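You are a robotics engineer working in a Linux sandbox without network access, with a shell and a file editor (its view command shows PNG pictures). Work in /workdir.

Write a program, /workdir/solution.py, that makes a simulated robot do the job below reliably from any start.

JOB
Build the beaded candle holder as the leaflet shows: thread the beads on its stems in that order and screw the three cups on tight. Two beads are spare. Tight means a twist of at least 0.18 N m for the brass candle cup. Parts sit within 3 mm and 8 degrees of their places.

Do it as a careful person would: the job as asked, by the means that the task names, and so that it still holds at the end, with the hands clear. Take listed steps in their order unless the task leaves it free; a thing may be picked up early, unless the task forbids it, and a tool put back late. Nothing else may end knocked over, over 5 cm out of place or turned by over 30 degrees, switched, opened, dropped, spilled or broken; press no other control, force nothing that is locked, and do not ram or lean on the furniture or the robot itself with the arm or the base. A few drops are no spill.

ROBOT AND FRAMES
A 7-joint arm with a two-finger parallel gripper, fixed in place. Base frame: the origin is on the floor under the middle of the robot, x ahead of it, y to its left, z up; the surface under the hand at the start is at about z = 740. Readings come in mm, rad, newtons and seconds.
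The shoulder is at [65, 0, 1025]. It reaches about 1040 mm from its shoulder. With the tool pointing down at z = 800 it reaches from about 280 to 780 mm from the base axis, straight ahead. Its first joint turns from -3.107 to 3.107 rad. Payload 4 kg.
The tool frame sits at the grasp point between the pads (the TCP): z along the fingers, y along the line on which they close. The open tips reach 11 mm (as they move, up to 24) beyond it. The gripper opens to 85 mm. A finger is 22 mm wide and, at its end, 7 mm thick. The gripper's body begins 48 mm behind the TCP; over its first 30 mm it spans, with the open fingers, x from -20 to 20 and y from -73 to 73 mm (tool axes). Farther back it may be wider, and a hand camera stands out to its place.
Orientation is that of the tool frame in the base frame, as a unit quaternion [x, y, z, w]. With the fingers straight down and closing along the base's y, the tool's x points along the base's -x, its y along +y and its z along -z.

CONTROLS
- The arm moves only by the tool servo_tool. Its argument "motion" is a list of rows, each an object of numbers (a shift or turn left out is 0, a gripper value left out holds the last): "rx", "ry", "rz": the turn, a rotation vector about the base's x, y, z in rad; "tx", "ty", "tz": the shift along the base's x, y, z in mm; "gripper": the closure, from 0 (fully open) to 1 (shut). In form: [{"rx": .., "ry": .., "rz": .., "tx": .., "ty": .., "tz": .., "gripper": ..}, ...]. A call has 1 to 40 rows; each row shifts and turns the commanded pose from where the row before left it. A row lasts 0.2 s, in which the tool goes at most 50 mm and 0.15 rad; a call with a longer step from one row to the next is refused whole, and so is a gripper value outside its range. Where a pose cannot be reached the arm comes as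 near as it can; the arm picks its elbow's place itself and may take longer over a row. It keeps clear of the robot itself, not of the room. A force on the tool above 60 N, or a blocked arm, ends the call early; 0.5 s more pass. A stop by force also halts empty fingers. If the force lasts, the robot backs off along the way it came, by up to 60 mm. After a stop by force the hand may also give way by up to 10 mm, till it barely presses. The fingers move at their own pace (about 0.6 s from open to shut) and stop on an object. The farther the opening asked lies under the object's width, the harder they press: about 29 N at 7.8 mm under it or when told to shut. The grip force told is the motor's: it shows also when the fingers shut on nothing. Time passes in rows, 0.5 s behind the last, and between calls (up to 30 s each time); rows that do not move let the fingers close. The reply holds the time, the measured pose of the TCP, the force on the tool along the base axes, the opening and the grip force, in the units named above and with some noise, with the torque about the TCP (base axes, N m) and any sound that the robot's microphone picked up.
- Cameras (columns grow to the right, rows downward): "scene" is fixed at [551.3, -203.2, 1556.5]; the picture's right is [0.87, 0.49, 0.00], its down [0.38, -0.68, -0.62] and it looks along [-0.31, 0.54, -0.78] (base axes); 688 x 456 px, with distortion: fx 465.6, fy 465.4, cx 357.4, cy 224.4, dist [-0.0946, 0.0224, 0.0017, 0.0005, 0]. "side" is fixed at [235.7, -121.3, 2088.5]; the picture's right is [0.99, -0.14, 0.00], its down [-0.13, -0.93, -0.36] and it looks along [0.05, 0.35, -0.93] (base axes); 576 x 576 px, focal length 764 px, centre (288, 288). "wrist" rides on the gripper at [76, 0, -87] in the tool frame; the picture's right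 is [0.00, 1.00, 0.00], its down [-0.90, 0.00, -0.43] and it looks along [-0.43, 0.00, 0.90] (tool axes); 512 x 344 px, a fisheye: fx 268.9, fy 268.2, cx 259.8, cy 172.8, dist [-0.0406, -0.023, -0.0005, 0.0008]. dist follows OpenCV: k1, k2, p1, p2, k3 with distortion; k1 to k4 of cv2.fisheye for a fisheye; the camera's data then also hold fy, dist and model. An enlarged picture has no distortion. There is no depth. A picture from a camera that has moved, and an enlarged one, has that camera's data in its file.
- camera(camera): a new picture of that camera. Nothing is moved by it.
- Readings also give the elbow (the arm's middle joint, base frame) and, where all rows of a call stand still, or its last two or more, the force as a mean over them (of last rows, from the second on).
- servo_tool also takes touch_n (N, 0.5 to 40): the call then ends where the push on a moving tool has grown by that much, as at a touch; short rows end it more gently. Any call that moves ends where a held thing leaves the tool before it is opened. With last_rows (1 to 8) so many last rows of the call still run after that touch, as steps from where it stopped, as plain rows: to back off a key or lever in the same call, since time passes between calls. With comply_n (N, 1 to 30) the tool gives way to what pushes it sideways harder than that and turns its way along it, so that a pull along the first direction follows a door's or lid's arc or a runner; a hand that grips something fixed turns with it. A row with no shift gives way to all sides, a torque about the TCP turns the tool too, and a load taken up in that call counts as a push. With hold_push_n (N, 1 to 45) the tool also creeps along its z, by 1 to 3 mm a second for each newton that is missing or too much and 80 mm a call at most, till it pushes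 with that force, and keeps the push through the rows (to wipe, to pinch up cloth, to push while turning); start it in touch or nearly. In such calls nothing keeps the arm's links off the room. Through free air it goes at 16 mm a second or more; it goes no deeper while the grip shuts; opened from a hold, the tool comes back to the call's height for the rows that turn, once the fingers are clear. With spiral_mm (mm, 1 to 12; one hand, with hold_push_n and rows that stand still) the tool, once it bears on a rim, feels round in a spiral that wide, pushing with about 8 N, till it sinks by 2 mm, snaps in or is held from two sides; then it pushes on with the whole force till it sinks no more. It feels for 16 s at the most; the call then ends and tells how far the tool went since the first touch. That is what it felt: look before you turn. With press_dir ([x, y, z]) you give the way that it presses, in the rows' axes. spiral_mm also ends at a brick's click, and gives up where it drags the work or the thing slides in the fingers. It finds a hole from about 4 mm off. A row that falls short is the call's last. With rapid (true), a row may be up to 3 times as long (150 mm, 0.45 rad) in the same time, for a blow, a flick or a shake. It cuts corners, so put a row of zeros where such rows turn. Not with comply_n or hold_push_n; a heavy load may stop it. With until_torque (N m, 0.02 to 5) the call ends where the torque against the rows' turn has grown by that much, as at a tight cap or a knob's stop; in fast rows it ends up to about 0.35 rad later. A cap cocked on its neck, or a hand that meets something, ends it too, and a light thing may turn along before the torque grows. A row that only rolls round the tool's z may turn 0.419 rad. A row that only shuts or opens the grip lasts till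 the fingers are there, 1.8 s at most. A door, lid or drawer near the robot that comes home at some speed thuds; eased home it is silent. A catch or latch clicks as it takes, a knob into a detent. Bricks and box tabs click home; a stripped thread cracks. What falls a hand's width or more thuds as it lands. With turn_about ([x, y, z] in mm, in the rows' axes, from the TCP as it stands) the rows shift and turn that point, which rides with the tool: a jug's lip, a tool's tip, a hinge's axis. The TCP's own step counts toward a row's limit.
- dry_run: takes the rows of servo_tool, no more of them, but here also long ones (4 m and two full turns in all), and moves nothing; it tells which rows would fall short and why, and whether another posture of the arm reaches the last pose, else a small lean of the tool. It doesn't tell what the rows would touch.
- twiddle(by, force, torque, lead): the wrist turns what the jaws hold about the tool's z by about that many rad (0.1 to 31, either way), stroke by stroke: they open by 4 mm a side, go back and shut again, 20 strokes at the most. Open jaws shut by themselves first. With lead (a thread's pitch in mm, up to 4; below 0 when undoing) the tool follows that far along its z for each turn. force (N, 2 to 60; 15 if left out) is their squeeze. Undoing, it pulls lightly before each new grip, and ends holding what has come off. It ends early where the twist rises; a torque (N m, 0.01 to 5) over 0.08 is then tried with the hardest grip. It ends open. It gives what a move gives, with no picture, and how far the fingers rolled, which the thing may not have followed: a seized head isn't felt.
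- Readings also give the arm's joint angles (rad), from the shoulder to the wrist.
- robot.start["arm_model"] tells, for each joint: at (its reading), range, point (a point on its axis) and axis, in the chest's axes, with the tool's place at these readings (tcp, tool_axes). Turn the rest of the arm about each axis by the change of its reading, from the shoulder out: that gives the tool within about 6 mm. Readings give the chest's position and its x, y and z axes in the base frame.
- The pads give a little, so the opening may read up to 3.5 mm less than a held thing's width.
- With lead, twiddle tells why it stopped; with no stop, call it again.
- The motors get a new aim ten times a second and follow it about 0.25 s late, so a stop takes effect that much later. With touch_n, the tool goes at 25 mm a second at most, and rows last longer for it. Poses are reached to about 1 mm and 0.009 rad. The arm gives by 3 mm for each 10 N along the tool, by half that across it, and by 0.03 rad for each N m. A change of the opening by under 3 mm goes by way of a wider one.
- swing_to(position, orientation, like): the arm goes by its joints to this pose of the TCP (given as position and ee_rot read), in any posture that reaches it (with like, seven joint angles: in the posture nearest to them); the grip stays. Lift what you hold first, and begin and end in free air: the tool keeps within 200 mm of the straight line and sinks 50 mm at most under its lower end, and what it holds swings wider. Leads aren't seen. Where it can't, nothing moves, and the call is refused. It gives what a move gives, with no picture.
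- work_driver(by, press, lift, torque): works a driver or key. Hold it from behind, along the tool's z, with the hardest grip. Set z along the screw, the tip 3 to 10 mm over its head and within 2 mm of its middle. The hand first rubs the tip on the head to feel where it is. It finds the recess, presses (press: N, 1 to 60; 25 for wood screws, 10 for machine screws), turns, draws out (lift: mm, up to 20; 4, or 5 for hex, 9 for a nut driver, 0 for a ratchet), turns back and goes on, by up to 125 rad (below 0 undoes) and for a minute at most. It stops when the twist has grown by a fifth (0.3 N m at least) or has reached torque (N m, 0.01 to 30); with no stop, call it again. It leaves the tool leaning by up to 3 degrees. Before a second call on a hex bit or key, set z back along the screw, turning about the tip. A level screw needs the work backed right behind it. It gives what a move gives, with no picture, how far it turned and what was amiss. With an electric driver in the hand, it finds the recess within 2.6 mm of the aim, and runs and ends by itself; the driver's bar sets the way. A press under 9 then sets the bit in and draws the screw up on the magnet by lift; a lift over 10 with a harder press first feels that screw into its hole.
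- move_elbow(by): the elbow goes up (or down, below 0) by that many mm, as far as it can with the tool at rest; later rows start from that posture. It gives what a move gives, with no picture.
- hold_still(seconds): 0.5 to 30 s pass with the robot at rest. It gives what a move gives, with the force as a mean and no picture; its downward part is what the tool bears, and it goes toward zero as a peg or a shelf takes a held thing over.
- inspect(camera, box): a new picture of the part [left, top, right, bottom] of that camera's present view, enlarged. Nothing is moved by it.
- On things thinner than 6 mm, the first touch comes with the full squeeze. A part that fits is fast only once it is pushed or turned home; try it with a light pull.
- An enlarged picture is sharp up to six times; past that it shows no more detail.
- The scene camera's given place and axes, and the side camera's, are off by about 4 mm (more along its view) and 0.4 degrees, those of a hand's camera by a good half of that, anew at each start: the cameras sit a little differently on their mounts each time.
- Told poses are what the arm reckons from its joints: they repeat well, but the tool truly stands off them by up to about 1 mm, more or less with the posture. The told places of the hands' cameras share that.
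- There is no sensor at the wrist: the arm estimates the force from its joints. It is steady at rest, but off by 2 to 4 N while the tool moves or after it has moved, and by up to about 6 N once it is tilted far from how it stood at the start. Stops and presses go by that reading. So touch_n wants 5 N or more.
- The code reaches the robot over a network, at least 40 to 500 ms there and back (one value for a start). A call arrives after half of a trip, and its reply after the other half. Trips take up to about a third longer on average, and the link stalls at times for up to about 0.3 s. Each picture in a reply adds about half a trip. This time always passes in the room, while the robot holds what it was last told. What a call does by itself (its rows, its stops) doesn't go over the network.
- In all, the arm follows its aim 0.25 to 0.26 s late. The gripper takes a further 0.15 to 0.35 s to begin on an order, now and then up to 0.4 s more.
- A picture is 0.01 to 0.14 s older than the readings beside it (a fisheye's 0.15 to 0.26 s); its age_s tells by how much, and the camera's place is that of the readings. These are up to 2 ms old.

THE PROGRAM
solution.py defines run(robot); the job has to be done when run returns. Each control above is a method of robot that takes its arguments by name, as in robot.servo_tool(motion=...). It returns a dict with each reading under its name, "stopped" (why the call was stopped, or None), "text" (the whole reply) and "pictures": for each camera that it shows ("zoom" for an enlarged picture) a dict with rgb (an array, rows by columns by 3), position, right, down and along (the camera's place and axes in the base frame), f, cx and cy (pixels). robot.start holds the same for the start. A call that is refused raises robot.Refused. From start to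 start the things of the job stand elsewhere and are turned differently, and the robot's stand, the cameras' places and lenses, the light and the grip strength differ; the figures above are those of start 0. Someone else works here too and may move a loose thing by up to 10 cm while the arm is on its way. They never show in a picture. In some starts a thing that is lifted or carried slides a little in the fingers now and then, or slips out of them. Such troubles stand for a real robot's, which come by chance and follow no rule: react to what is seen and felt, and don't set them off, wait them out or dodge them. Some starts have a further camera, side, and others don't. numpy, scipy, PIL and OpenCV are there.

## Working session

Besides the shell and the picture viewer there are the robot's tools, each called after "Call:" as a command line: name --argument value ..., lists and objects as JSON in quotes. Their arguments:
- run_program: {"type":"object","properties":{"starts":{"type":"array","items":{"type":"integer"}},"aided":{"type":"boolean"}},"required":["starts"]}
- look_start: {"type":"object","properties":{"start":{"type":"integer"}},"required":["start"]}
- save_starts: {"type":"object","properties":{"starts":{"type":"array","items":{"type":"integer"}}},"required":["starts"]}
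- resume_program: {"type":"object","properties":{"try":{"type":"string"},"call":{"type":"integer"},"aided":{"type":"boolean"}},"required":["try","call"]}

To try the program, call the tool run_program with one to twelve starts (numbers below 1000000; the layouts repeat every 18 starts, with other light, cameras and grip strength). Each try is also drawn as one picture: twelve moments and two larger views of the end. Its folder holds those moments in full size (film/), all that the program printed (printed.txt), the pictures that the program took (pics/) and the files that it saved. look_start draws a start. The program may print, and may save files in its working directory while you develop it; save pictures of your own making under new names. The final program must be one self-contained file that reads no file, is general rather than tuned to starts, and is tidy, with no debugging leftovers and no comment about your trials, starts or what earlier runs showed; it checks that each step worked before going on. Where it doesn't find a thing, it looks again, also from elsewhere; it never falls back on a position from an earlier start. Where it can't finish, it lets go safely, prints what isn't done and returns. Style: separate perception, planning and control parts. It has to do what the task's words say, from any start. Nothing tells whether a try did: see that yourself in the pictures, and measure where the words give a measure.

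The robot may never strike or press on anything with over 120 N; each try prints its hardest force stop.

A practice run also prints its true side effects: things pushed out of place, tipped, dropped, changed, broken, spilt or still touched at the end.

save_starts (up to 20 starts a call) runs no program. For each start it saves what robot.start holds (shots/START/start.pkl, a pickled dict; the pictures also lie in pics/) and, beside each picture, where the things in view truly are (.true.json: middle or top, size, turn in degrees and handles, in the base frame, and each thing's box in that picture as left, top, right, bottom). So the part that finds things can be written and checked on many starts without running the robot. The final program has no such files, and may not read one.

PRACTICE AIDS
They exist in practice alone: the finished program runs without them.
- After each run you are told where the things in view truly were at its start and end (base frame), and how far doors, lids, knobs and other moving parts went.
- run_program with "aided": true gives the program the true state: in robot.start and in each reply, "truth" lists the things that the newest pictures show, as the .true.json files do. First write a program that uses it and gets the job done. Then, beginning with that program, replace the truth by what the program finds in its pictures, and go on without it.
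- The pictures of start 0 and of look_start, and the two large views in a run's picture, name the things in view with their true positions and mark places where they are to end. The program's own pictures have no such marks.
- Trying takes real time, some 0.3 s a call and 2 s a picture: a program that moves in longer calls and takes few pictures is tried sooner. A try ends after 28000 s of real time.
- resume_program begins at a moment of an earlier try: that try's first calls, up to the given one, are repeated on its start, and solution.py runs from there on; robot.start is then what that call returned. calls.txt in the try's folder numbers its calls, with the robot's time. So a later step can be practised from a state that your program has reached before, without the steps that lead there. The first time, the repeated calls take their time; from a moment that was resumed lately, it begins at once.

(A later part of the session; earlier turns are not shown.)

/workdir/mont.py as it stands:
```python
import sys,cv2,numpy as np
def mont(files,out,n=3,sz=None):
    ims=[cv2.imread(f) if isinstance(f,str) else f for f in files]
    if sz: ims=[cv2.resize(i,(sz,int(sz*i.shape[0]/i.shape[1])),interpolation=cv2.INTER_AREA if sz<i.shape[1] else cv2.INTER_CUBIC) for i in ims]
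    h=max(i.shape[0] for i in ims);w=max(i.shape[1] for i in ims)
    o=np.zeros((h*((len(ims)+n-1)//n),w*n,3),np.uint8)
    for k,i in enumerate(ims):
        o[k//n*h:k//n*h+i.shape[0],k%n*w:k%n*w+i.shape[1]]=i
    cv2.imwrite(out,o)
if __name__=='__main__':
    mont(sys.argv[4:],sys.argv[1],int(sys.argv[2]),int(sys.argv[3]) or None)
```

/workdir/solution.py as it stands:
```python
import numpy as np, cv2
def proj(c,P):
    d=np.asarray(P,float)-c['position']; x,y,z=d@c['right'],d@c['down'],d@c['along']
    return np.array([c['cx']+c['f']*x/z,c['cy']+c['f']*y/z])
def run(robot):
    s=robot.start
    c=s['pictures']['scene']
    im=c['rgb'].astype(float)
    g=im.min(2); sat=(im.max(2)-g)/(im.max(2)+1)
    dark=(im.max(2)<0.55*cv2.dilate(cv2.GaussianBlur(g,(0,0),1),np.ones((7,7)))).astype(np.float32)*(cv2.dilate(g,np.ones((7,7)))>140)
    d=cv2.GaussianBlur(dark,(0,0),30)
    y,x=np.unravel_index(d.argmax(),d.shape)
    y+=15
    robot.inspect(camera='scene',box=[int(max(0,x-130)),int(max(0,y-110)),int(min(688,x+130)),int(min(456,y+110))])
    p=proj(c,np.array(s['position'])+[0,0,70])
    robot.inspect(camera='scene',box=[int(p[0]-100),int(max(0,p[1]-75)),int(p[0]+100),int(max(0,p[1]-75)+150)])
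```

View /workdir/v/a.png

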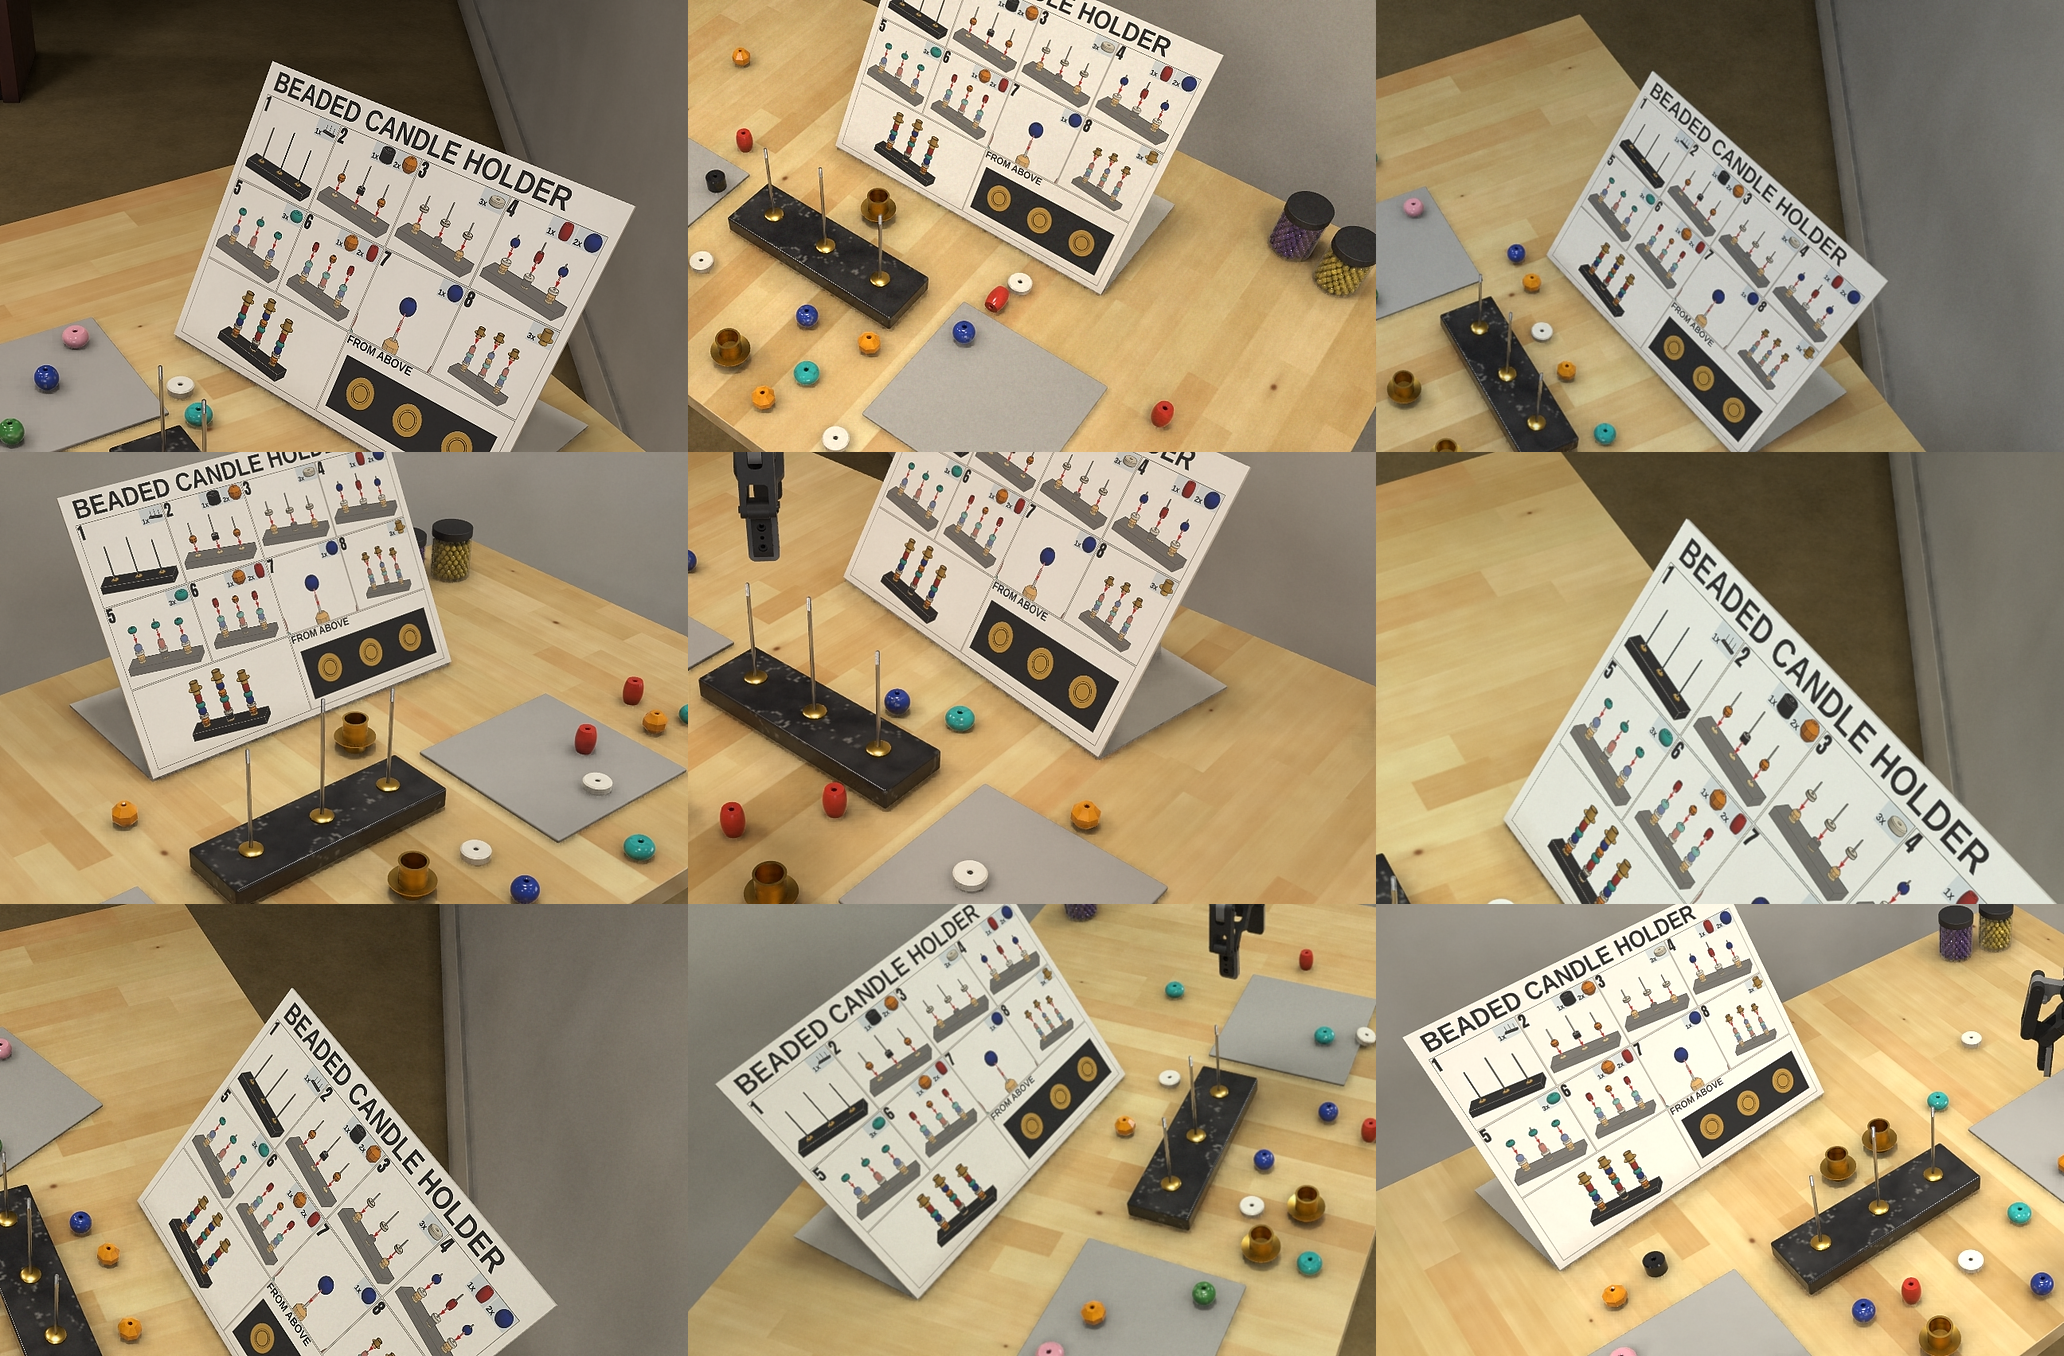

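View /workdir/v/b.png

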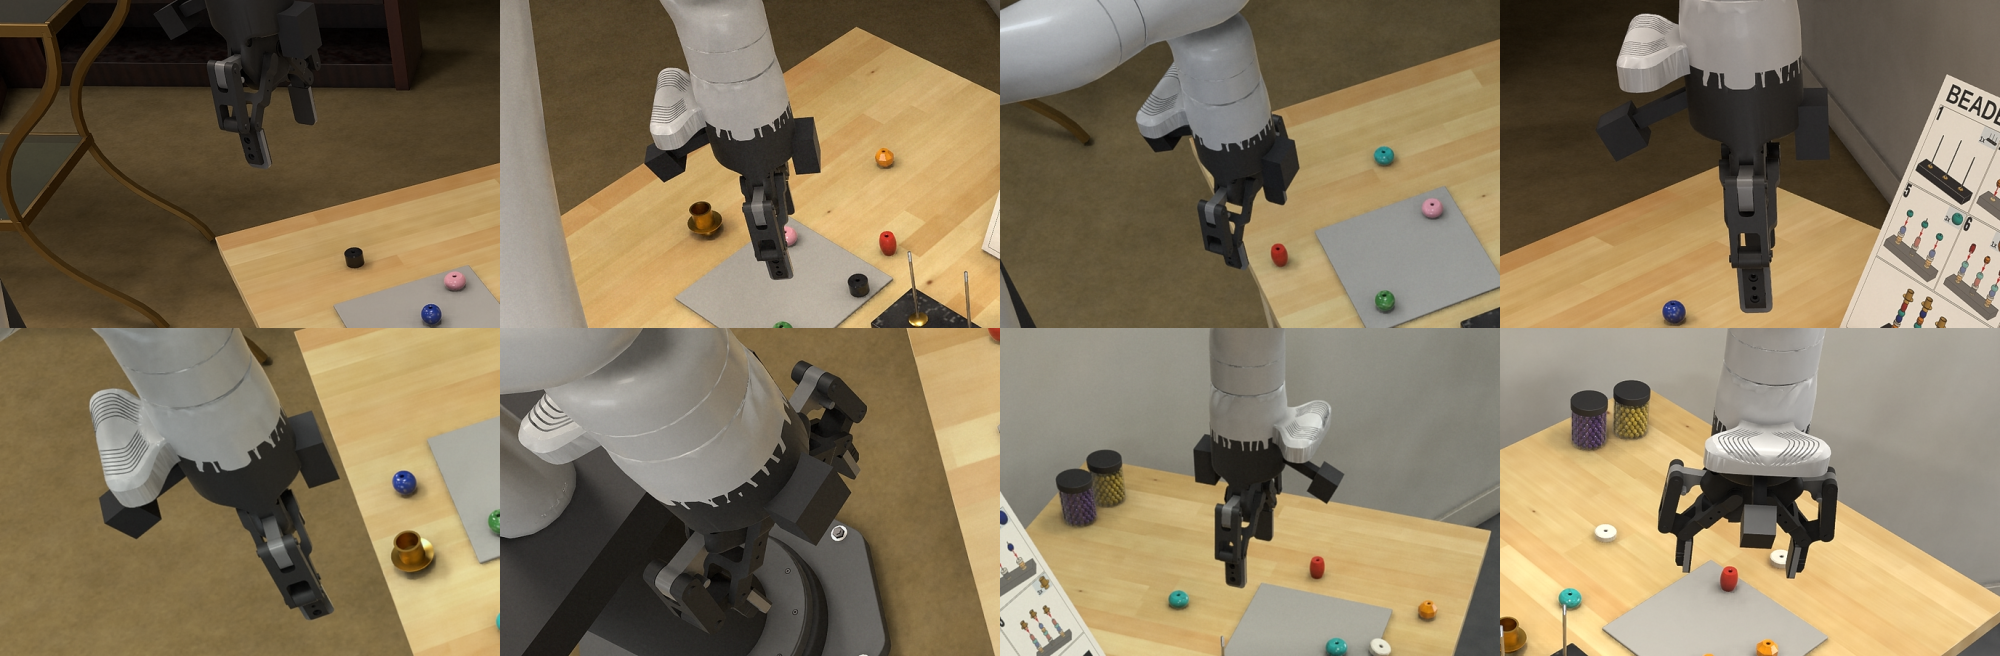

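```bash
cd /workdir; cat > lib0.py <<'E'
import numpy as np, cv2, pickle
from scipy.spatial.transform import Rotation as Rot
np.set_printoptions(precision=2,suppress=True,linewidth=200)
def frame(az,tilt=0.0):
    """camera side toward azimuth az (deg); tilt>0: fingers lean toward az (camera on top)"""
    a,t=np.radians(az),np.radians(tilt)
    h=np.array([np.cos(a),np.sin(a),0]);u=np.array([0,0,1.])
    z=-u*np.cos(t)+h*np.sin(t); x=h*np.cos(t)+u*np.sin(t)
    return np.column_stack([x,np.cross(z,x),z])
def proj(c,P):
    d=np.asarray(P,float)-c['position']; x,y,z=d@c['right'],d@c['down'],d@c['along']
    if c.get('model')=='fisheye':
        r=np.hypot(x,y);t=np.arctan2(r,z);k=c['dist'];td=t*(1+k[0]*t**2+k[1]*t**4+k[2]*t**6+k[3]*t**8)
        return np.array([c['cx']+c['f']*td*x/r,c['cy']+c['fy']*td*y/r])
    x,y=x/z,y/z
    if c.get('model')=='radial':
        k=c['dist'];r2=x*x+y*y;s=1+k[0]*r2+k[1]*r2*r2
        x,y=x*s,y*s
    return np.array([c['cx']+c['f']*x,c['cy']+c.get('fy',c['f'])*y])
class A:
    def __init__(s,robot):
        s.r=robot; s.take(robot.start); s.log=[]
    def take(s,r):
        s.last=r
        if 'position' in r:
            s.p=np.array(r['position'],float); s.R=Rot.from_quat(r['ee_rot']).as_matrix(); s.q=np.array(r['joint angles'])
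        return r
    def rows(s,p,R=None,step=45,rstep=0.14,g=None):
        d=np.asarray(p,float)-s.p; w=np.zeros(3) if R is None else Rot.from_matrix(R@s.R.T).as_rotvec()
        n=int(max(1,np.ceil(np.linalg.norm(d)/step),np.ceil(np.linalg.norm(w)/rstep)))
        row=dict(zip(['tx','ty','tz','rx','ry','rz'],map(float,np.r_[d,w]/n)))
        if g is not None: row['gripper']=g
        return [row]*n
    def go(s,p,R=None,step=45,rstep=.14,g=None,still=0,**k):
        r=s.take(s.r.servo_tool(motion=s.rows(p,R,step,rstep,g)+[{'tx':0}]*still,**k))
        e=s.p-p; er=np.zeros(3) if R is None else Rot.from_matrix(s.R@R.T).as_rotvec()
        print('go',np.array(p),'err',e,'deg',np.degrees(er),'F',r['wrist_force'],'open',r['opening'],r['stopped'],'t',r['time'])
        return r
    def grip(s,g,n=1):
        r=s.take(s.r.servo_tool(motion=[{'gripper':g}]*n)); print('grip',g,r['opening'],r['grasp_force'],r['wrist_force'],s.p); return r
    def zoom(s,P,half=60,cam='wrist',c=None,tag=''):
        if c is None: c=s.last['pictures'].get(cam) if 'pictures' in s.last else None
        if c is None: c=s.r.camera(camera=cam)['pictures'][cam]
        u,v=proj(c,P);H,W=c['rgb'].shape[:2]
        u=min(max(u,half),W-half);v=min(max(v,half),H-half)
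        z=s.r.inspect(camera=cam,box=[int(u-half),int(v-half),int(u+half),int(v+half)])['pictures']['zoom']
        s.log.append(dict(tag=tag,z=z,p=s.p,R=s.R,q=s.q)); return z
    def save(s): pickle.dump(s.log,open('log.pkl','wb'))
E
cat > tri.py <<'E'
import numpy as np, json
def ray(c,uv):
    d=np.array(c['right'])*(uv[0]-c['cx'])/c['f']+np.array(c['down'])*(uv[1]-c['cy'])/c['f']+np.array(c['along']); return np.array(c['position']),d/np.linalg.norm(d)
def tri(rs):
    A=sum(np.eye(3)-np.outer(d,d) for o,d in rs);b=sum((np.eye(3)-np.outer(d,d))@o for o,d in rs);P=np.linalg.solve(A,b)
    return P,[float(np.linalg.norm(np.cross(P-o,d))) for o,d in rs]
E
python3 -c "
from tri import *
c=[json.load(open(f'runs/002_start0/pics/00{i}_zoom.json')) for i in (7,8,9)]
P=[[(117,86),(990-688,32),(1806-1376,304)],[(270,168),(1043-688,98),(1653-1376,448)],[(430,298),(1091-688,226),(1509-1376,490)],
[(132,207),(976-688,167),(1744-1376,128)],[(275,305),(1019-688,259),(1623-1376,217)],[(423,406),(1067-688,360),(1514-1376,296)],[(290,70),(1126-688,148),(1826-1376,262)]]
for p in P: print(*tri([ray(a,b) for a,b in zip(c,p)]))
"
```

```text
[240.16638204 569.4183064  876.1069991 ] [3.1100171063689985, 4.563493256798589, 1.7275160627813824]
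[300.26217946 509.01298776 896.64450809] [3.3839127463896537, 4.15276461878592, 1.2935695603661432]
[359.70347977 448.26664942 877.33431075] [3.7071929522216083, 4.185436310513976, 0.8118507097798677]
[239.9987744  569.47884036 762.69412192] [2.769318523657319, 4.116751904358232, 1.465002173617821]
[299.94247405 508.69827863 763.62396337] [3.2552672593030616, 4.622240875828176, 1.5351729592939507]
[360.13052224 448.06373869 764.05854603] [3.6977628643910467, 4.698033964274561, 1.1644985404947177]
[322.18966535 622.24706867 775.44077655] [5.1600072996008945, 5.029327579750206, 1.2287751257670942]
```

```bash
cd /workdir; cat > exp.py <<'E'
def run(robot):
    a=A(robot)
    d=robot.dry_run(motion=[{'rz':-2.35},{'tx':200,'ty':100}]); print(d)
    r=a.go([150,380,1000],frame(45,0)); print(r['text']); print(r.keys(), r['pictures'].keys(), a.q)
    r=a.go([150,380,1000],frame(45,0))
    r=a.go([200,410,980],frame(45,30))
    T=np.array([300,509,897.])
    for az,t,off in [(45,30,[0,0,25]),(45,0,[0,0,30]),(0,0,[0,0,30]),(90,0,[0,0,30]),(135,0,[0,0,30]),(-45,0,[0,0,30]),(45,0,[0,0,30])]:
        a.go(T+off,frame(az,t)); a.zoom(T,43,tag='tip')
    a.go(T+[0,0,60],frame(45,0))
    for P in [[281,344,751],[125,379,751],[287,253,754],[386,144,745],[470,105,748]]:
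        P=np.array(P,float)
        az=np.degrees(np.arctan2(P[1],P[0]))
        a.go([P[0],P[1],960],frame(az))
        a.go(P+[0,0,45],frame(az)); a.zoom(P,43,tag='bead')
        a.go([P[0],P[1],960],frame(az))
    a.save()
E
cat lib0.py exp.py > solution.py
```

```text
(no output)
```

Call:
run_program --starts '[0]'

```text
start 0: the program ran to its end; ended at 51 s after 51 calls; force stops 0; side effects: none; picture: runs/004_start0/film.png
truly, at the start (base frame, mm): orange bicone bead middle [281.0, 344.0, 751.0], turned 22.0 degrees; white disc bead middle [232.0, 678.0, 750.0], turned 116.0 degrees; blue round bead middle [125.0, 379.0, 751.0], turned 150.0 degrees; teal wheel bead middle [-65.0, 660.0, 748.0], turned -27.0 degrees; red barrel bead middle [287.0, 253.0, 754.0], turned -98.0 degrees; black drum bead middle [54.0, 724.0, 755.0], turned 71.0 degrees; white disc bead middle [623.0, 233.0, 745.0], turned 174.0 degrees; red barrel bead middle [138.0, 439.0, 754.0], turned 135.0 degrees; teal wheel bead middle [576.0, 138.0, 748.0], turned 131.0 degrees; orange bicone bead middle [198.0, 396.0, 751.0], turned 176.0 degrees; blue round bead middle [179.0, 700.0, 756.0], turned -155.0 degrees; orange bicone bead middle [468.0, 473.0, 751.0], turned -136.0 degrees; white disc bead middle [386.0, 144.0, 745.0], turned -176.0 degrees; blue round bead middle [448.0, 254.0, 756.0], turned -29.0 degrees; teal wheel bead middle [470.0, 105.0, 748.0], turned -137.0 degrees; red barrel bead middle [246.0, 453.0, 754.0], turned -145.0 degrees
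truly, at the end (base frame, mm): orange bicone bead middle [281.0, 344.0, 751.0], turned 22.0 degrees; white disc bead middle [232.0, 678.0, 750.0], turned 116.0 degrees; blue round bead middle [125.0, 379.0, 751.0], turned 150.0 degrees; teal wheel bead middle [-65.0, 660.0, 748.0], turned -27.0 degrees; red barrel bead middle [287.0, 253.0, 754.0], turned -98.0 degrees; black drum bead middle [54.0, 724.0, 755.0], turned 71.0 degrees; white disc bead middle [623.0, 233.0, 745.0], turned 174.0 degrees; red barrel bead middle [138.0, 439.0, 754.0], turned 135.0 degrees; teal wheel bead middle [576.0, 138.0, 748.0], turned 131.0 degrees; orange bicone bead middle [198.0, 396.0, 751.0], turned 176.0 degrees; blue round bead middle [179.0, 700.0, 756.0], turned -155.0 degrees; orange bicone bead middle [468.0, 473.0, 751.0], turned -136.0 degrees; white disc bead middle [386.0, 144.0, 745.0], turned -176.0 degrees; blue round bead middle [448.0, 254.0, 756.0], turned -29.0 degrees; teal wheel bead middle [470.0, 105.0, 748.0], turned -137.0 degrees; red barrel bead middle [246.0, 453.0, 754.0], turned -145.0 degrees
980] err [-1.  -0.4 -0.5] deg [-0.09 -0.04 -0.08] F [0.0, -0.1, 1.1] open 85.0 None t 6.2
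go [300. 509. 922.] err [ 0.7 -0.7 -0.8] deg [-0.06  0.25 -0.17] F [0.7, 0.9, 1.1] open 85.0 None t 8.2
go [300. 509. 927.] err [-0.4  0.9  0.3] deg [ 0.3  -0.12 -0.08] F [1.0, 1.1, -0.9] open 85.0 None t 9.8
go [300. 509. 927.] err [-0.3 -0.3  0.1] deg [ 0.   -0.23  0.  ] F [0.6, 0.9, -0.3] open 85.0 None t 11.7
go [300. 509. 927.] err [-0.2 -0.2  0.1] deg [-0.16  0.    0.16] F [-0.3, 1.5, -0.6] open 85.0 None t 14.8
go [300. 509. 927.] err [0.1 0.  0.1] deg [ 0.12 -0.3  -0.18] F [1.0, 0.5, 0.3] open 85.0 None t 16.8
go [300. 509. 927.] err [ 0.5 -0.1  0.4] deg [ 0.08 -0.41 -0.18] F [-0.3, 1.1, -0.7] open 85.0 None t 22.2
go [300. 509. 927.] err [0.2 0.4 0.9] deg [-0.12 -0.3   0.18] F [1.7, 0.2, 0.3] open 85.0 None t 25.3
go [300. 509. 957.] err [ 0.1 -0.4 -0.2] deg [-0.03  0.36  0.03] F [0.7, 1.8, -0.8] open 85.0 None t 26.3
go [281. 344. 960.] err [-0.5 -0.5 -0.2] deg [ 0.25 -0.52 -0.19] F [0.2, 0.9, -1.0] open 85.0 None t 27.7
go [281. 344. 796.] err [0.4 0.3 0. ] deg [-0.29  0.62  0.17] F [0.6, 0.3, 0.6] open 85.0 None t 29.0
go [281. 344. 960.] err [-0.7 -0.5  0.4] deg [ 0.04 -0.36  0.17] F [0.6, 0.7, 1.0] open 85.0 None t 30.5
go [125. 379. 960.] err [ 0.8  0.3 -0.6] deg [ 0.09  0.07 -0.3 ] F [1.0, 1.7, 0.2] open 85.0 None t 32.0
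go [125. 379. 796.] err [-0.5 -0.1  0.9] deg [-0.07  0.09 -0.3 ] F [1.7, 0.5, 0.8] open 85.0 None t 33.4
go [125. 379. 960.] err [ 0.1 -0.2  0.1] deg [0.09 0.07 0.27] F [1.3, 0.0, 0.8] open 85.0 None t 35.0
go [287. 253. 960.] err [ 0.9 -0.8 -0.4] deg [-0.25  0.03 -0.07] F [1.2, 1.8, -0.6] open 85.0 None t 36.7
go [287. 253. 799.] err [-1.3  0.8  0. ] deg [-0.04  0.11 -0.03] F [0.7, 1.5, -1.1] open 85.0 None t 38.1
go [287. 253. 960.] err [ 0.1  0.1 -0.3] deg [ 0.23 -0.28 -0.03] F [0.5, 1.1, -0.3] open 85.0 None t 39.6
go [386. 144. 960.] err [0.  0.3 0.1] deg [-0.08  0.45  0.39] F [0.7, 0.7, -0.1] open 85.0 None t 41.7
go [386. 144. 790.] err [-0.5  0.2  0.4] deg [-0.09 -0.13 -0.18] F [1.7, 0.3, 0.5] open 85.0 None t 43.1
go [386. 144. 960.] err [ 1.1 -0.7 -0.9] deg [ 0.06 -0.34 -0.29] F [1.2, 0.8, -0.8] open 85.0 None t 45.4
go [470. 105. 960.] err [-0.8  0.   1.2] deg [0.22 0.14 0.26] F [1.1, 1.3, -0.2] open 85.0 None t 47.3
go [470. 105. 793.] err [-0.3  0.1 -0.8] deg [-0.1  -0.13 -0.08] F [1.1, 1.6, 0.7] open 85.0 None t 48.8
go [470. 105. 960.] err [ 1.8  0.1 -0.9] deg [-0.1  -0.13 -0.08] F [0.1, 1.3, -0.1] open 85.0 None t 51.0
```

```bash
cd /workdir; d=$(ls -d runs/*|tail -1); cut -c1-600 $d/printed.txt; ls $d $d/pics | head -30;  python3 mont.py v/a.png 4 0 $d/pics/*_zoom.png
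```

```text
{'stopped': None, 'text': 'every row is in reach', 'every row is in reach': '', 'pictures': {}}
go [ 150  380 1000] err [0.  0.2 0.2] deg [0.27 0.24 0.03] F [0.1, 1.2, 0.2] open 85.0 None t 4.0
time: 4.0
position: [150.0, 380.2, 1000.2]
ee_rot: [0.924, 0.383, -0.001, -0.003]
wrist_force: [0.1, 1.2, 0.2]
moment: [-0.17, -0.02, -0.15]
opening: 85.0
grasp_force: 0.0
joint angles: [1.492, 0.239, 0.202, 1.738, -0.058, 1.164, -0.487]
elbow: [73.0, 99.9, 1433.0]
joints allow a turn about the tool's z of: [0.0, -4.712]
chest position: [-0.2, 0.0, 1024.8]
chest axes: [[1.0, 0.0, 0.0], [0.0, 1.0, 0.0], [0.0, 0.0, 1.0]]
dict_keys(['stopped', 'text', 'time', 'position', 'ee_rot', 'wrist_force', 'moment', 'opening', 'grasp_force', 'joint angles', 'elbow', "joints allow a turn about the tool's z of", 'chest position', 'chest axes', 'pictures']) dict_keys([]) [ 1.49  0.24  0.2   1.74 -0.06  1.16 -0.49]
go [ 150  380 1000] err [-0.1  0.3  0.2] deg [-0.21 -0.09  0.18] F [0.9, 1.5, -0.6] open 85.0 None t 4.7
go [200 410 980] err [-1.  -0.4 -0.5] deg [-0.09 -0.04 -0.08] F [0.0, -0.1, 1.1] open 85.0 None t 6.2
go [300. 509. 922.] err [ 0.7 -0.7 -0.8] deg [-0.06  0.25 -0.17] F [0.7, 0.9, 1.1] open 85.0 None t 8.2
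go [300. 509. 927.] err [-0.4  0.9  0.3] deg [ 0.3  -0.12 -0.08] F [1.0, 1.1, -0.9] open 85.0 None t 9.8
go [300. 509. 927.] err [-0.3 -0.3  0.1] deg [ 0.   -0.23  0.  ] F [0.6, 0.9, -0.3] open 85.0 None t 11.7
go [300. 509. 927.] err [-0.2 -0.2  0.1] deg [-0.16  0.    0.16] F [-0.3, 1.5, -0.6] open 85.0 None t 14.8
go [300. 509. 927.] err [0.1 0.  0.1] deg [ 0.12 -0.3  -0.18] F [1.0, 0.5, 0.3] open 85.0 None t 16.8
go [300. 509. 927.] err [ 0.5 -0.1  0.4] deg [ 0.08 -0.41 -0.18] F [-0.3, 1.1, -0.7] open 85.0 None t 22.2
go [300. 509. 927.] err [0.2 0.4 0.9] deg [-0.12 -0.3   0.18] F [1.7, 0.2, 0.3] open 85.0 None t 25.3
go [300. 509. 957.] err [ 0.1 -0.4 -0.2] deg [-0.03  0.36  0.03] F [0.7, 1.8, -0.8] open 85.0 None t 26.3
go [281. 344. 960.] err [-0.5 -0.5 -0.2] deg [ 0.25 -0.52 -0.19] F [0.2, 0.9, -1.0] open 85.0 None t 27.7
go [281. 344. 796.] err [0.4 0.3 0. ] deg [-0.29  0.62  0.17] F [0.6, 0.3, 0.6] open 85.0 None t 29.0
go [281. 344. 960.] err [-0.7 -0.5  0.4] deg [ 0.04 -0.36  0.17] F [0.6, 0.7, 1.0] open 85.0 None t 30.5
go [125. 379. 960.] err [ 0.8  0.3 -0.6] deg [ 0.09  0.07 -0.3 ] F [1.0, 1.7, 0.2] open 85.0 None t 32.0
go [125. 379. 796.] err [-0.5 -0.1  0.9] deg [-0.07  0.09 -0.3 ] F [1.7, 0.5, 0.8] open 85.0 None t 33.4
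go [125. 379. 960.] err [ 0.1 -0.2  0.1] deg [0.09 0.07 0.27] F [1.3, 0.0, 0.8] open 85.0 None t 35.0
go [287. 253. 960.] err [ 0.9 -0.8 -0.4] deg [-0.25  0.03 -0.07] F [1.2, 1.8, -0.6] open 85.0 None t 36.7
go [287. 253. 799.] err [-1.3  0.8  0. ] deg [-0.04  0.11 -0.03] F [0.7, 1.5, -1.1] open 85.0 None t 38.1
go [287. 253. 960.] err [ 0.1  0.1 -0.3] deg [ 0.23 -0.28 -0.03] F [0.5, 1.1, -0.3] open 85.0 None t 39.6
go [386. 144. 960.] err [0.  0.3 0.1] deg [-0.08  0.45  0.39] F [0.7, 0.7, -0.1] open 85.0 None t 41.7
go [386. 144. 790.] err [-0.5  0.2  0.4] deg [-0.09 -0.13 -0.18] F [1.7, 0.3, 0.5] open 85.0 None t 43.1
go [386. 144. 960.] err [ 1.1 -0.7 -0.9] deg [ 0.06 -0.34 -0.29] F [1.2, 0.8, -0.8] open 85.0 None t 45.4
go [470. 105. 960.] err [-0.8  0.   1.2] deg [0.22 0.14 0.26] F [1.1, 1.3, -0.2] open 85.0 None t 47.3
go [470. 105. 793.] err [-0.3  0.1 -0.8] deg [-0.1  -0.13 -0.08] F [1.1, 1.6, 0.7] open 85.0 None t 48.8
go [470. 105. 960.] err [ 1.8  0.1 -0.9] deg [-0.1  -0.13 -0.08] F [0.1, 1.3, -0.1] open 85.0 None t 51.0
runs/004_start0:
calls.txt
film
film.png
log.pkl
pics
printed.txt
solution.py

runs/004_start0/pics:
000_scene.json
000_scene.png
000_side.json
000_side.png
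000_wrist.json
000_wrist.png
007_wrist.json
007_wrist.png
008_zoom.json
008_zoom.png
010_wrist.json
010_wrist.png
011_zoom.json
011_zoom.png
014_wrist.json
014_wrist.png
015_zoom.json
015_zoom.png
017_wrist.json
017_wrist.png
```

View /workdir/v/a.png

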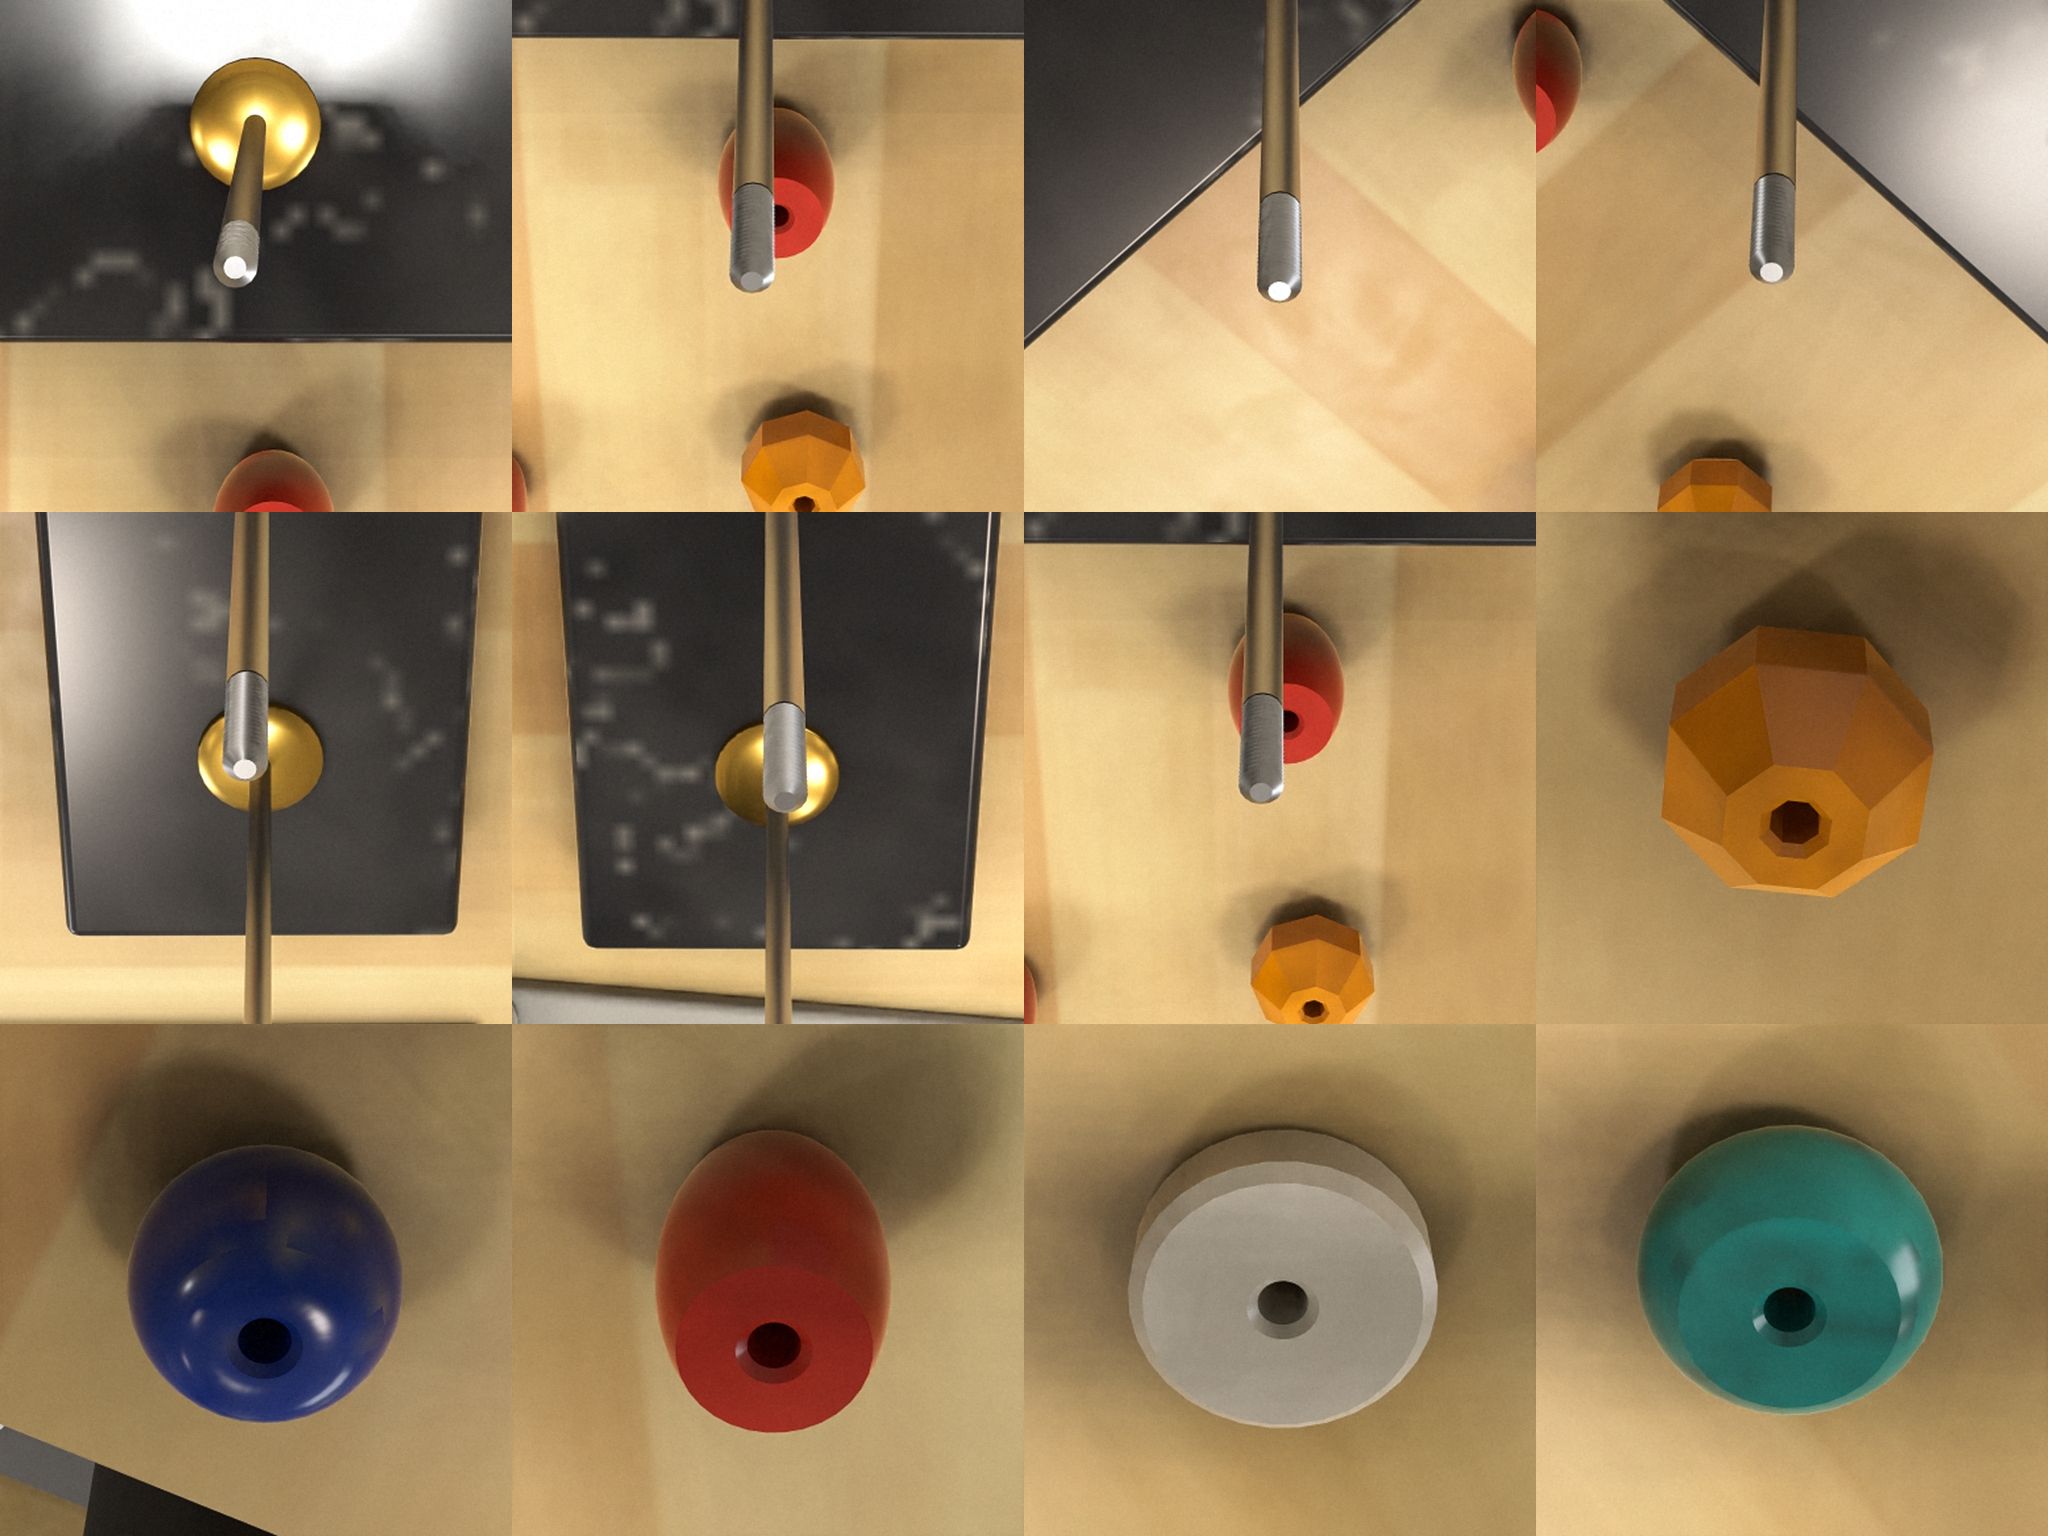

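```bash
cd /workdir; python3 -c "
from tri import *
import pickle
from scipy.optimize import least_squares
from scipy.spatial.transform import Rotation as Rot
np.set_printoptions(precision=2,suppress=True,linewidth=200)
L=pickle.load(open('runs/004_start0/log.pkl','rb'))
uv=[(235,267),(240,280),(255,291),(235,272),(245,257),(272,289),(237,281)]
rs=[ray(l['z'],p) for l,p in zip(L,uv)]
print(*tri(rs))
for l in L[:8]:
    c=l['z'];C=np.column_stack([c['right'],c['down'],c['along']]); print(l['R'].T@(c['position']-l['p']), (l['R'].T@C).ravel()*1000, l['q'])
def res(x):
    o=[]
    for l,(p,d) in zip(L,rs):
        o.append(np.cross(x[:3]-p-l['R']@np.r_[x[3:5],0],d))
    return np.r_[np.ravel(o),x[3:]*0.01]
s=least_squares(res,[300,509,897,0,0]);print(s.x,s.fun)
"
cat > exp.py <<'E'
def run(robot):
    a=A(robot)
    R=frame(45)
    a.go([150,380,1000],R)
    for i in range(3): a.go([150,380,1000],R)
    for d in [{'tx':0},{'tx':0},{'tx':.3},{'tx':.3},{'tx':.3},{'tx':-.3},{'tx':-.3},{'tx':-.3},{'ty':.5},{'ty':.5},{'ty':-.5},{'ty':-.5},{'tz':-5},{'tz':-5},{'tz':-5},{'tz':5}]:
        r=a.take(robot.servo_tool(motion=[d])); print(d,a.p,r['ee_rot'])
    r=a.take(robot.hold_still(seconds=1)); print(a.p,r['ee_rot'])
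    P=np.array([281,344,751.])
    a.go([P[0],P[1],850],R,g=0.4)
    a.go([P[0],P[1],767],R,step=20)
    a.grip(0.5);a.grip(1.0);a.zoom(P,86,tag='grip')
    a.go([P[0],P[1],950],R)
    T=np.array([360,448.2,877.])
    a.go(T+[0,0,40],R); a.zoom(T+[0,0,20],43,tag='held')
    for i in range(2): a.go(T+[0,0,30],R)
    a.zoom(T+[0,0,20],43,tag='held')
    r=a.go(T+[0,0,15],R,step=2,touch_n=6); print(r['text'])
    a.zoom(T,43,tag='held')
    r=a.go(T+[0,0,-35],R,step=5,touch_n=6); print(r['text'])
    a.zoom(T+[0,0,-40],86,tag='held')
    r=a.grip(0.5); print(r['text'])
    a.zoom(T+[0,0,-100],86,tag='held')
    a.go([T[0],T[1],950],R)
    a.zoom(T+[0,0,-100],43,tag='held')
    a.save()
E
cat lib0.py exp.py > solution.py
```

```text
[297.82 509.39 900.53] [0.5698528901334897, 0.44870883098968256, 0.3002948989948979, 0.1921094337928306, 0.5034539102419204, 0.13024241819907903, 0.23845447959378097]
[ 75.85   0.02 -86.56] [   1.26 -904.21 -427.18 1000.06   -0.02    2.85   -2.6  -427.17  904.13] [ 1.29  0.46  0.05  1.85  0.52  0.41 -0.9 ]
[ 76.33  -0.08 -86.5 ] [  -0.83 -902.86 -429.91 1000.06   -1.4     1.05   -1.57 -429.92  902.87] [ 1.07  0.69 -0.1   1.24  0.07  1.2  -0.39]
[ 76.05  -0.6  -86.7 ] [   0.21 -903.69 -428.32 1000.     -0.5     1.4    -1.5  -428.32  903.69] [ 1.18  0.69  0.09  1.25 -0.06  1.21 -1.09]
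[ 76.25   0.32 -87.02] [  -0.64 -902.72 -430.16 1000.     -1.95    2.68   -3.3  -430.25  902.62] [ 0.97  0.72 -0.3   1.23  0.21  1.22  0.3 ]
[ 75.97   0.71 -87.16] [   0.41 -901.73 -432.27 1000.01   -0.24    1.09   -1.07 -432.26  901.75] [ 0.88  0.75 -0.49  1.23  0.35  1.24  0.98]
[ 75.51  -0.4  -86.5 ] [  -0.72 -903.31 -428.89 1000.01   -0.67   -0.18   -0.2  -428.82  903.41] [ 1.27  0.69  0.27  1.25 -0.18  1.21 -1.79]
[ 76.41  -0.02 -86.44] [  -1.97 -902.6  -430.4  1000.01   -2.4     0.8    -1.77 -430.37  902.69] [ 1.06  0.7  -0.13  1.23  0.09  1.21 -0.4 ]
[ 75.89  -0.22 -86.93] [  -0.65 -903.58 -428.39  999.97   -1.35    1.39   -1.85 -428.34  903.6 ] [ 0.9   0.62 -0.12  1.95  0.12  0.59 -0.21]
[298.   509.33 898.87   1.14   0.26] [ 0.14  0.17 -0.04  0.16 -0.37  0.1   0.02 -0.06 -0.01 -0.04  0.09 -0.06 -0.2  -0.25  0.03 -0.13  0.19  0.15  0.08  0.11 -0.09  0.01  0.  ]
```

Call:
run_program --starts '[0]'

```text
start 0: the program ran to its end; ended at 36 s after 47 calls; force stops 0; side effects: none; picture: runs/005_start0/film.png
truly, at the start (base frame, mm): orange bicone bead middle [281.0, 344.0, 751.0], turned 22.0 degrees; white disc bead middle [232.0, 678.0, 750.0], turned 116.0 degrees; blue round bead middle [125.0, 379.0, 751.0], turned 150.0 degrees; teal wheel bead middle [-65.0, 660.0, 748.0], turned -27.0 degrees; red barrel bead middle [287.0, 253.0, 754.0], turned -98.0 degrees; black drum bead middle [54.0, 724.0, 755.0], turned 71.0 degrees; white disc bead middle [623.0, 233.0, 745.0], turned 174.0 degrees; red barrel bead middle [138.0, 439.0, 754.0], turned 135.0 degrees; teal wheel bead middle [576.0, 138.0, 748.0], turned 131.0 degrees; orange bicone bead middle [198.0, 396.0, 751.0], turned 176.0 degrees; blue round bead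 middle [179.0, 700.0, 756.0], turned -155.0 degrees; orange bicone bead middle [468.0, 473.0, 751.0], turned -136.0 degrees; white disc bead middle [386.0, 144.0, 745.0], turned -176.0 degrees; blue round bead middle [448.0, 254.0, 756.0], turned -29.0 degrees; teal wheel bead middle [470.0, 105.0, 748.0], turned -137.0 degrees; red barrel bead middle [246.0, 453.0, 754.0], turned -145.0 degrees
truly, at the end (base frame, mm): orange bicone bead middle [385.0, 432.0, 779.0], turned -134.0 degrees; white disc bead middle [232.0, 678.0, 750.0], turned 116.0 degrees; blue round bead middle [125.0, 379.0, 751.0], turned 150.0 degrees; teal wheel bead middle [-65.0, 660.0, 748.0], turned -27.0 degrees; red barrel bead middle [287.0, 253.0, 754.0], turned -98.0 degrees; black drum bead middle [54.0, 724.0, 755.0], turned 71.0 degrees; white disc bead middle [623.0, 233.0, 745.0], turned 174.0 degrees; red barrel bead middle [138.0, 439.0, 754.0], turned 135.0 degrees; teal wheel bead middle [576.0, 138.0, 748.0], turned 131.0 degrees; orange bicone bead middle [198.0, 396.0, 751.0], turned 176.0 degrees; blue round bead middle [179.0, 700.0, 756.0], turned -155.0 degrees; orange bicone bead middle [468.0, 473.0, 751.0], turned -136.0 degrees; white disc bead middle [386.0, 144.0, 745.0], turned -176.0 degrees; blue round bead middle [448.0, 254.0, 756.0], turned -29.0 degrees; teal wheel bead middle [470.0, 105.0, 748.0], turned -137.0 degrees; red barrel bead middle [246.0, 453.0, 754.0], turned -145.0 degrees
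360.  448.2 907. ] err [-0.7 -0.2  0.7] deg [ 0.19 -0.17 -0.08] F [0.5, -0.1, 0.2] open 26.9 None t 29.9
go [360.  448.2 907. ] err [ 0.1  0.3 -0.2] deg [ 0.26 -0.02 -0.08] F [-0.5, 0.0, 2.8] open 26.9 None t 30.7
go [360.  448.2 892. ] err [ 0.1  0.  14.9] deg [ 0.19 -0.17 -0.08] F [-0.1, 0.5, 1.5] open 26.9 stopped in row 4: the force on the tool changed by as much as was asked; the commanded pose now lies on the row's line, as far along as the tool got t 32.1
time: 32.1
position: [360.1, 448.2, 906.9]
ee_rot: [0.924, 0.382, 0.002, -0.001]
wrist_force: [-0.1, 0.5, 1.5]
moment: [-0.22, -0.16, 0.23]
opening: 26.9
grasp_force: 29.0
joint angles: [1.114, 0.661, 0.237, 1.384, -0.162, 1.112, -0.072]
elbow: [180.0, 231.0, 1356.0]
joints allow a turn about the tool's z of: [3.491, -4.014]
chest position: [-0.2, 0.0, 1024.8]
chest axes: [[1.0, 0.0, 0.0], [0.0, 1.0, 0.0], [0.0, 0.0, 1.0]]
stopped in row 4: the force on the tool changed by as much as was asked; the commanded pose now lies on the row's line, as far along as the tool got
go [360.  448.2 842. ] err [ 0.   0.2 64.8] deg [ 0.19 -0.17 -0.08] F [0.9, 0.4, 1.2] open 26.9 stopped in row 2: the force on the tool changed by as much as was asked; the commanded pose now lies on the row's line, as far along as the tool got t 33.3
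time: 33.3
position: [360.0, 448.4, 906.8]
ee_rot: [0.924, 0.382, 0.002, -0.001]
wrist_force: [0.9, 0.4, 1.2]
moment: [-0.21, -0.14, 0.27]
opening: 26.9
grasp_force: 28.8
joint angles: [1.114, 0.661, 0.236, 1.384, -0.161, 1.112, -0.072]
elbow: [180.0, 231.0, 1356.0]
joints allow a turn about the tool's z of: [3.491, -4.014]
chest position: [-0.2, 0.0, 1024.8]
chest axes: [[1.0, 0.0, 0.0], [0.0, 1.0, 0.0], [0.0, 0.0, 1.0]]
stopped in row 2: the force on the tool changed by as much as was asked; the commanded pose now lies on the row's line, as far along as the tool got
grip 0.5 42.3 0.0 [1.0, 0.8, 0.6] [360.  448.4 906.8]
time: 34.6
position: [360.0, 448.4, 906.8]
ee_rot: [0.924, 0.382, 0.002, -0.001]
wrist_force: [1.0, 0.8, 0.6]
mean force: [1.06, 0.65, 0.67]
moment: [-0.22, -0.22, 0.24]
opening: 42.3
grasp_force: 0.0
joint angles: [1.114, 0.661, 0.236, 1.384, -0.161, 1.11, -0.072]
elbow: [180.0, 231.0, 1356.0]
joints allow a turn about the tool's z of: [3.491, -4.014]
chest position: [-0.2, 0.0, 1024.8]
chest axes: [[1.0, 0.0, 0.0], [0.0, 1.0, 0.0], [0.0, 0.0, 1.0]]
heard: thud
go [360.  448.2 950. ] err [ 0.4 -0.2 -0.4] deg [-0.3   0.12  0.28] F [1.5, 1.4, -0.7] open 42.3 None t 35.5
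```

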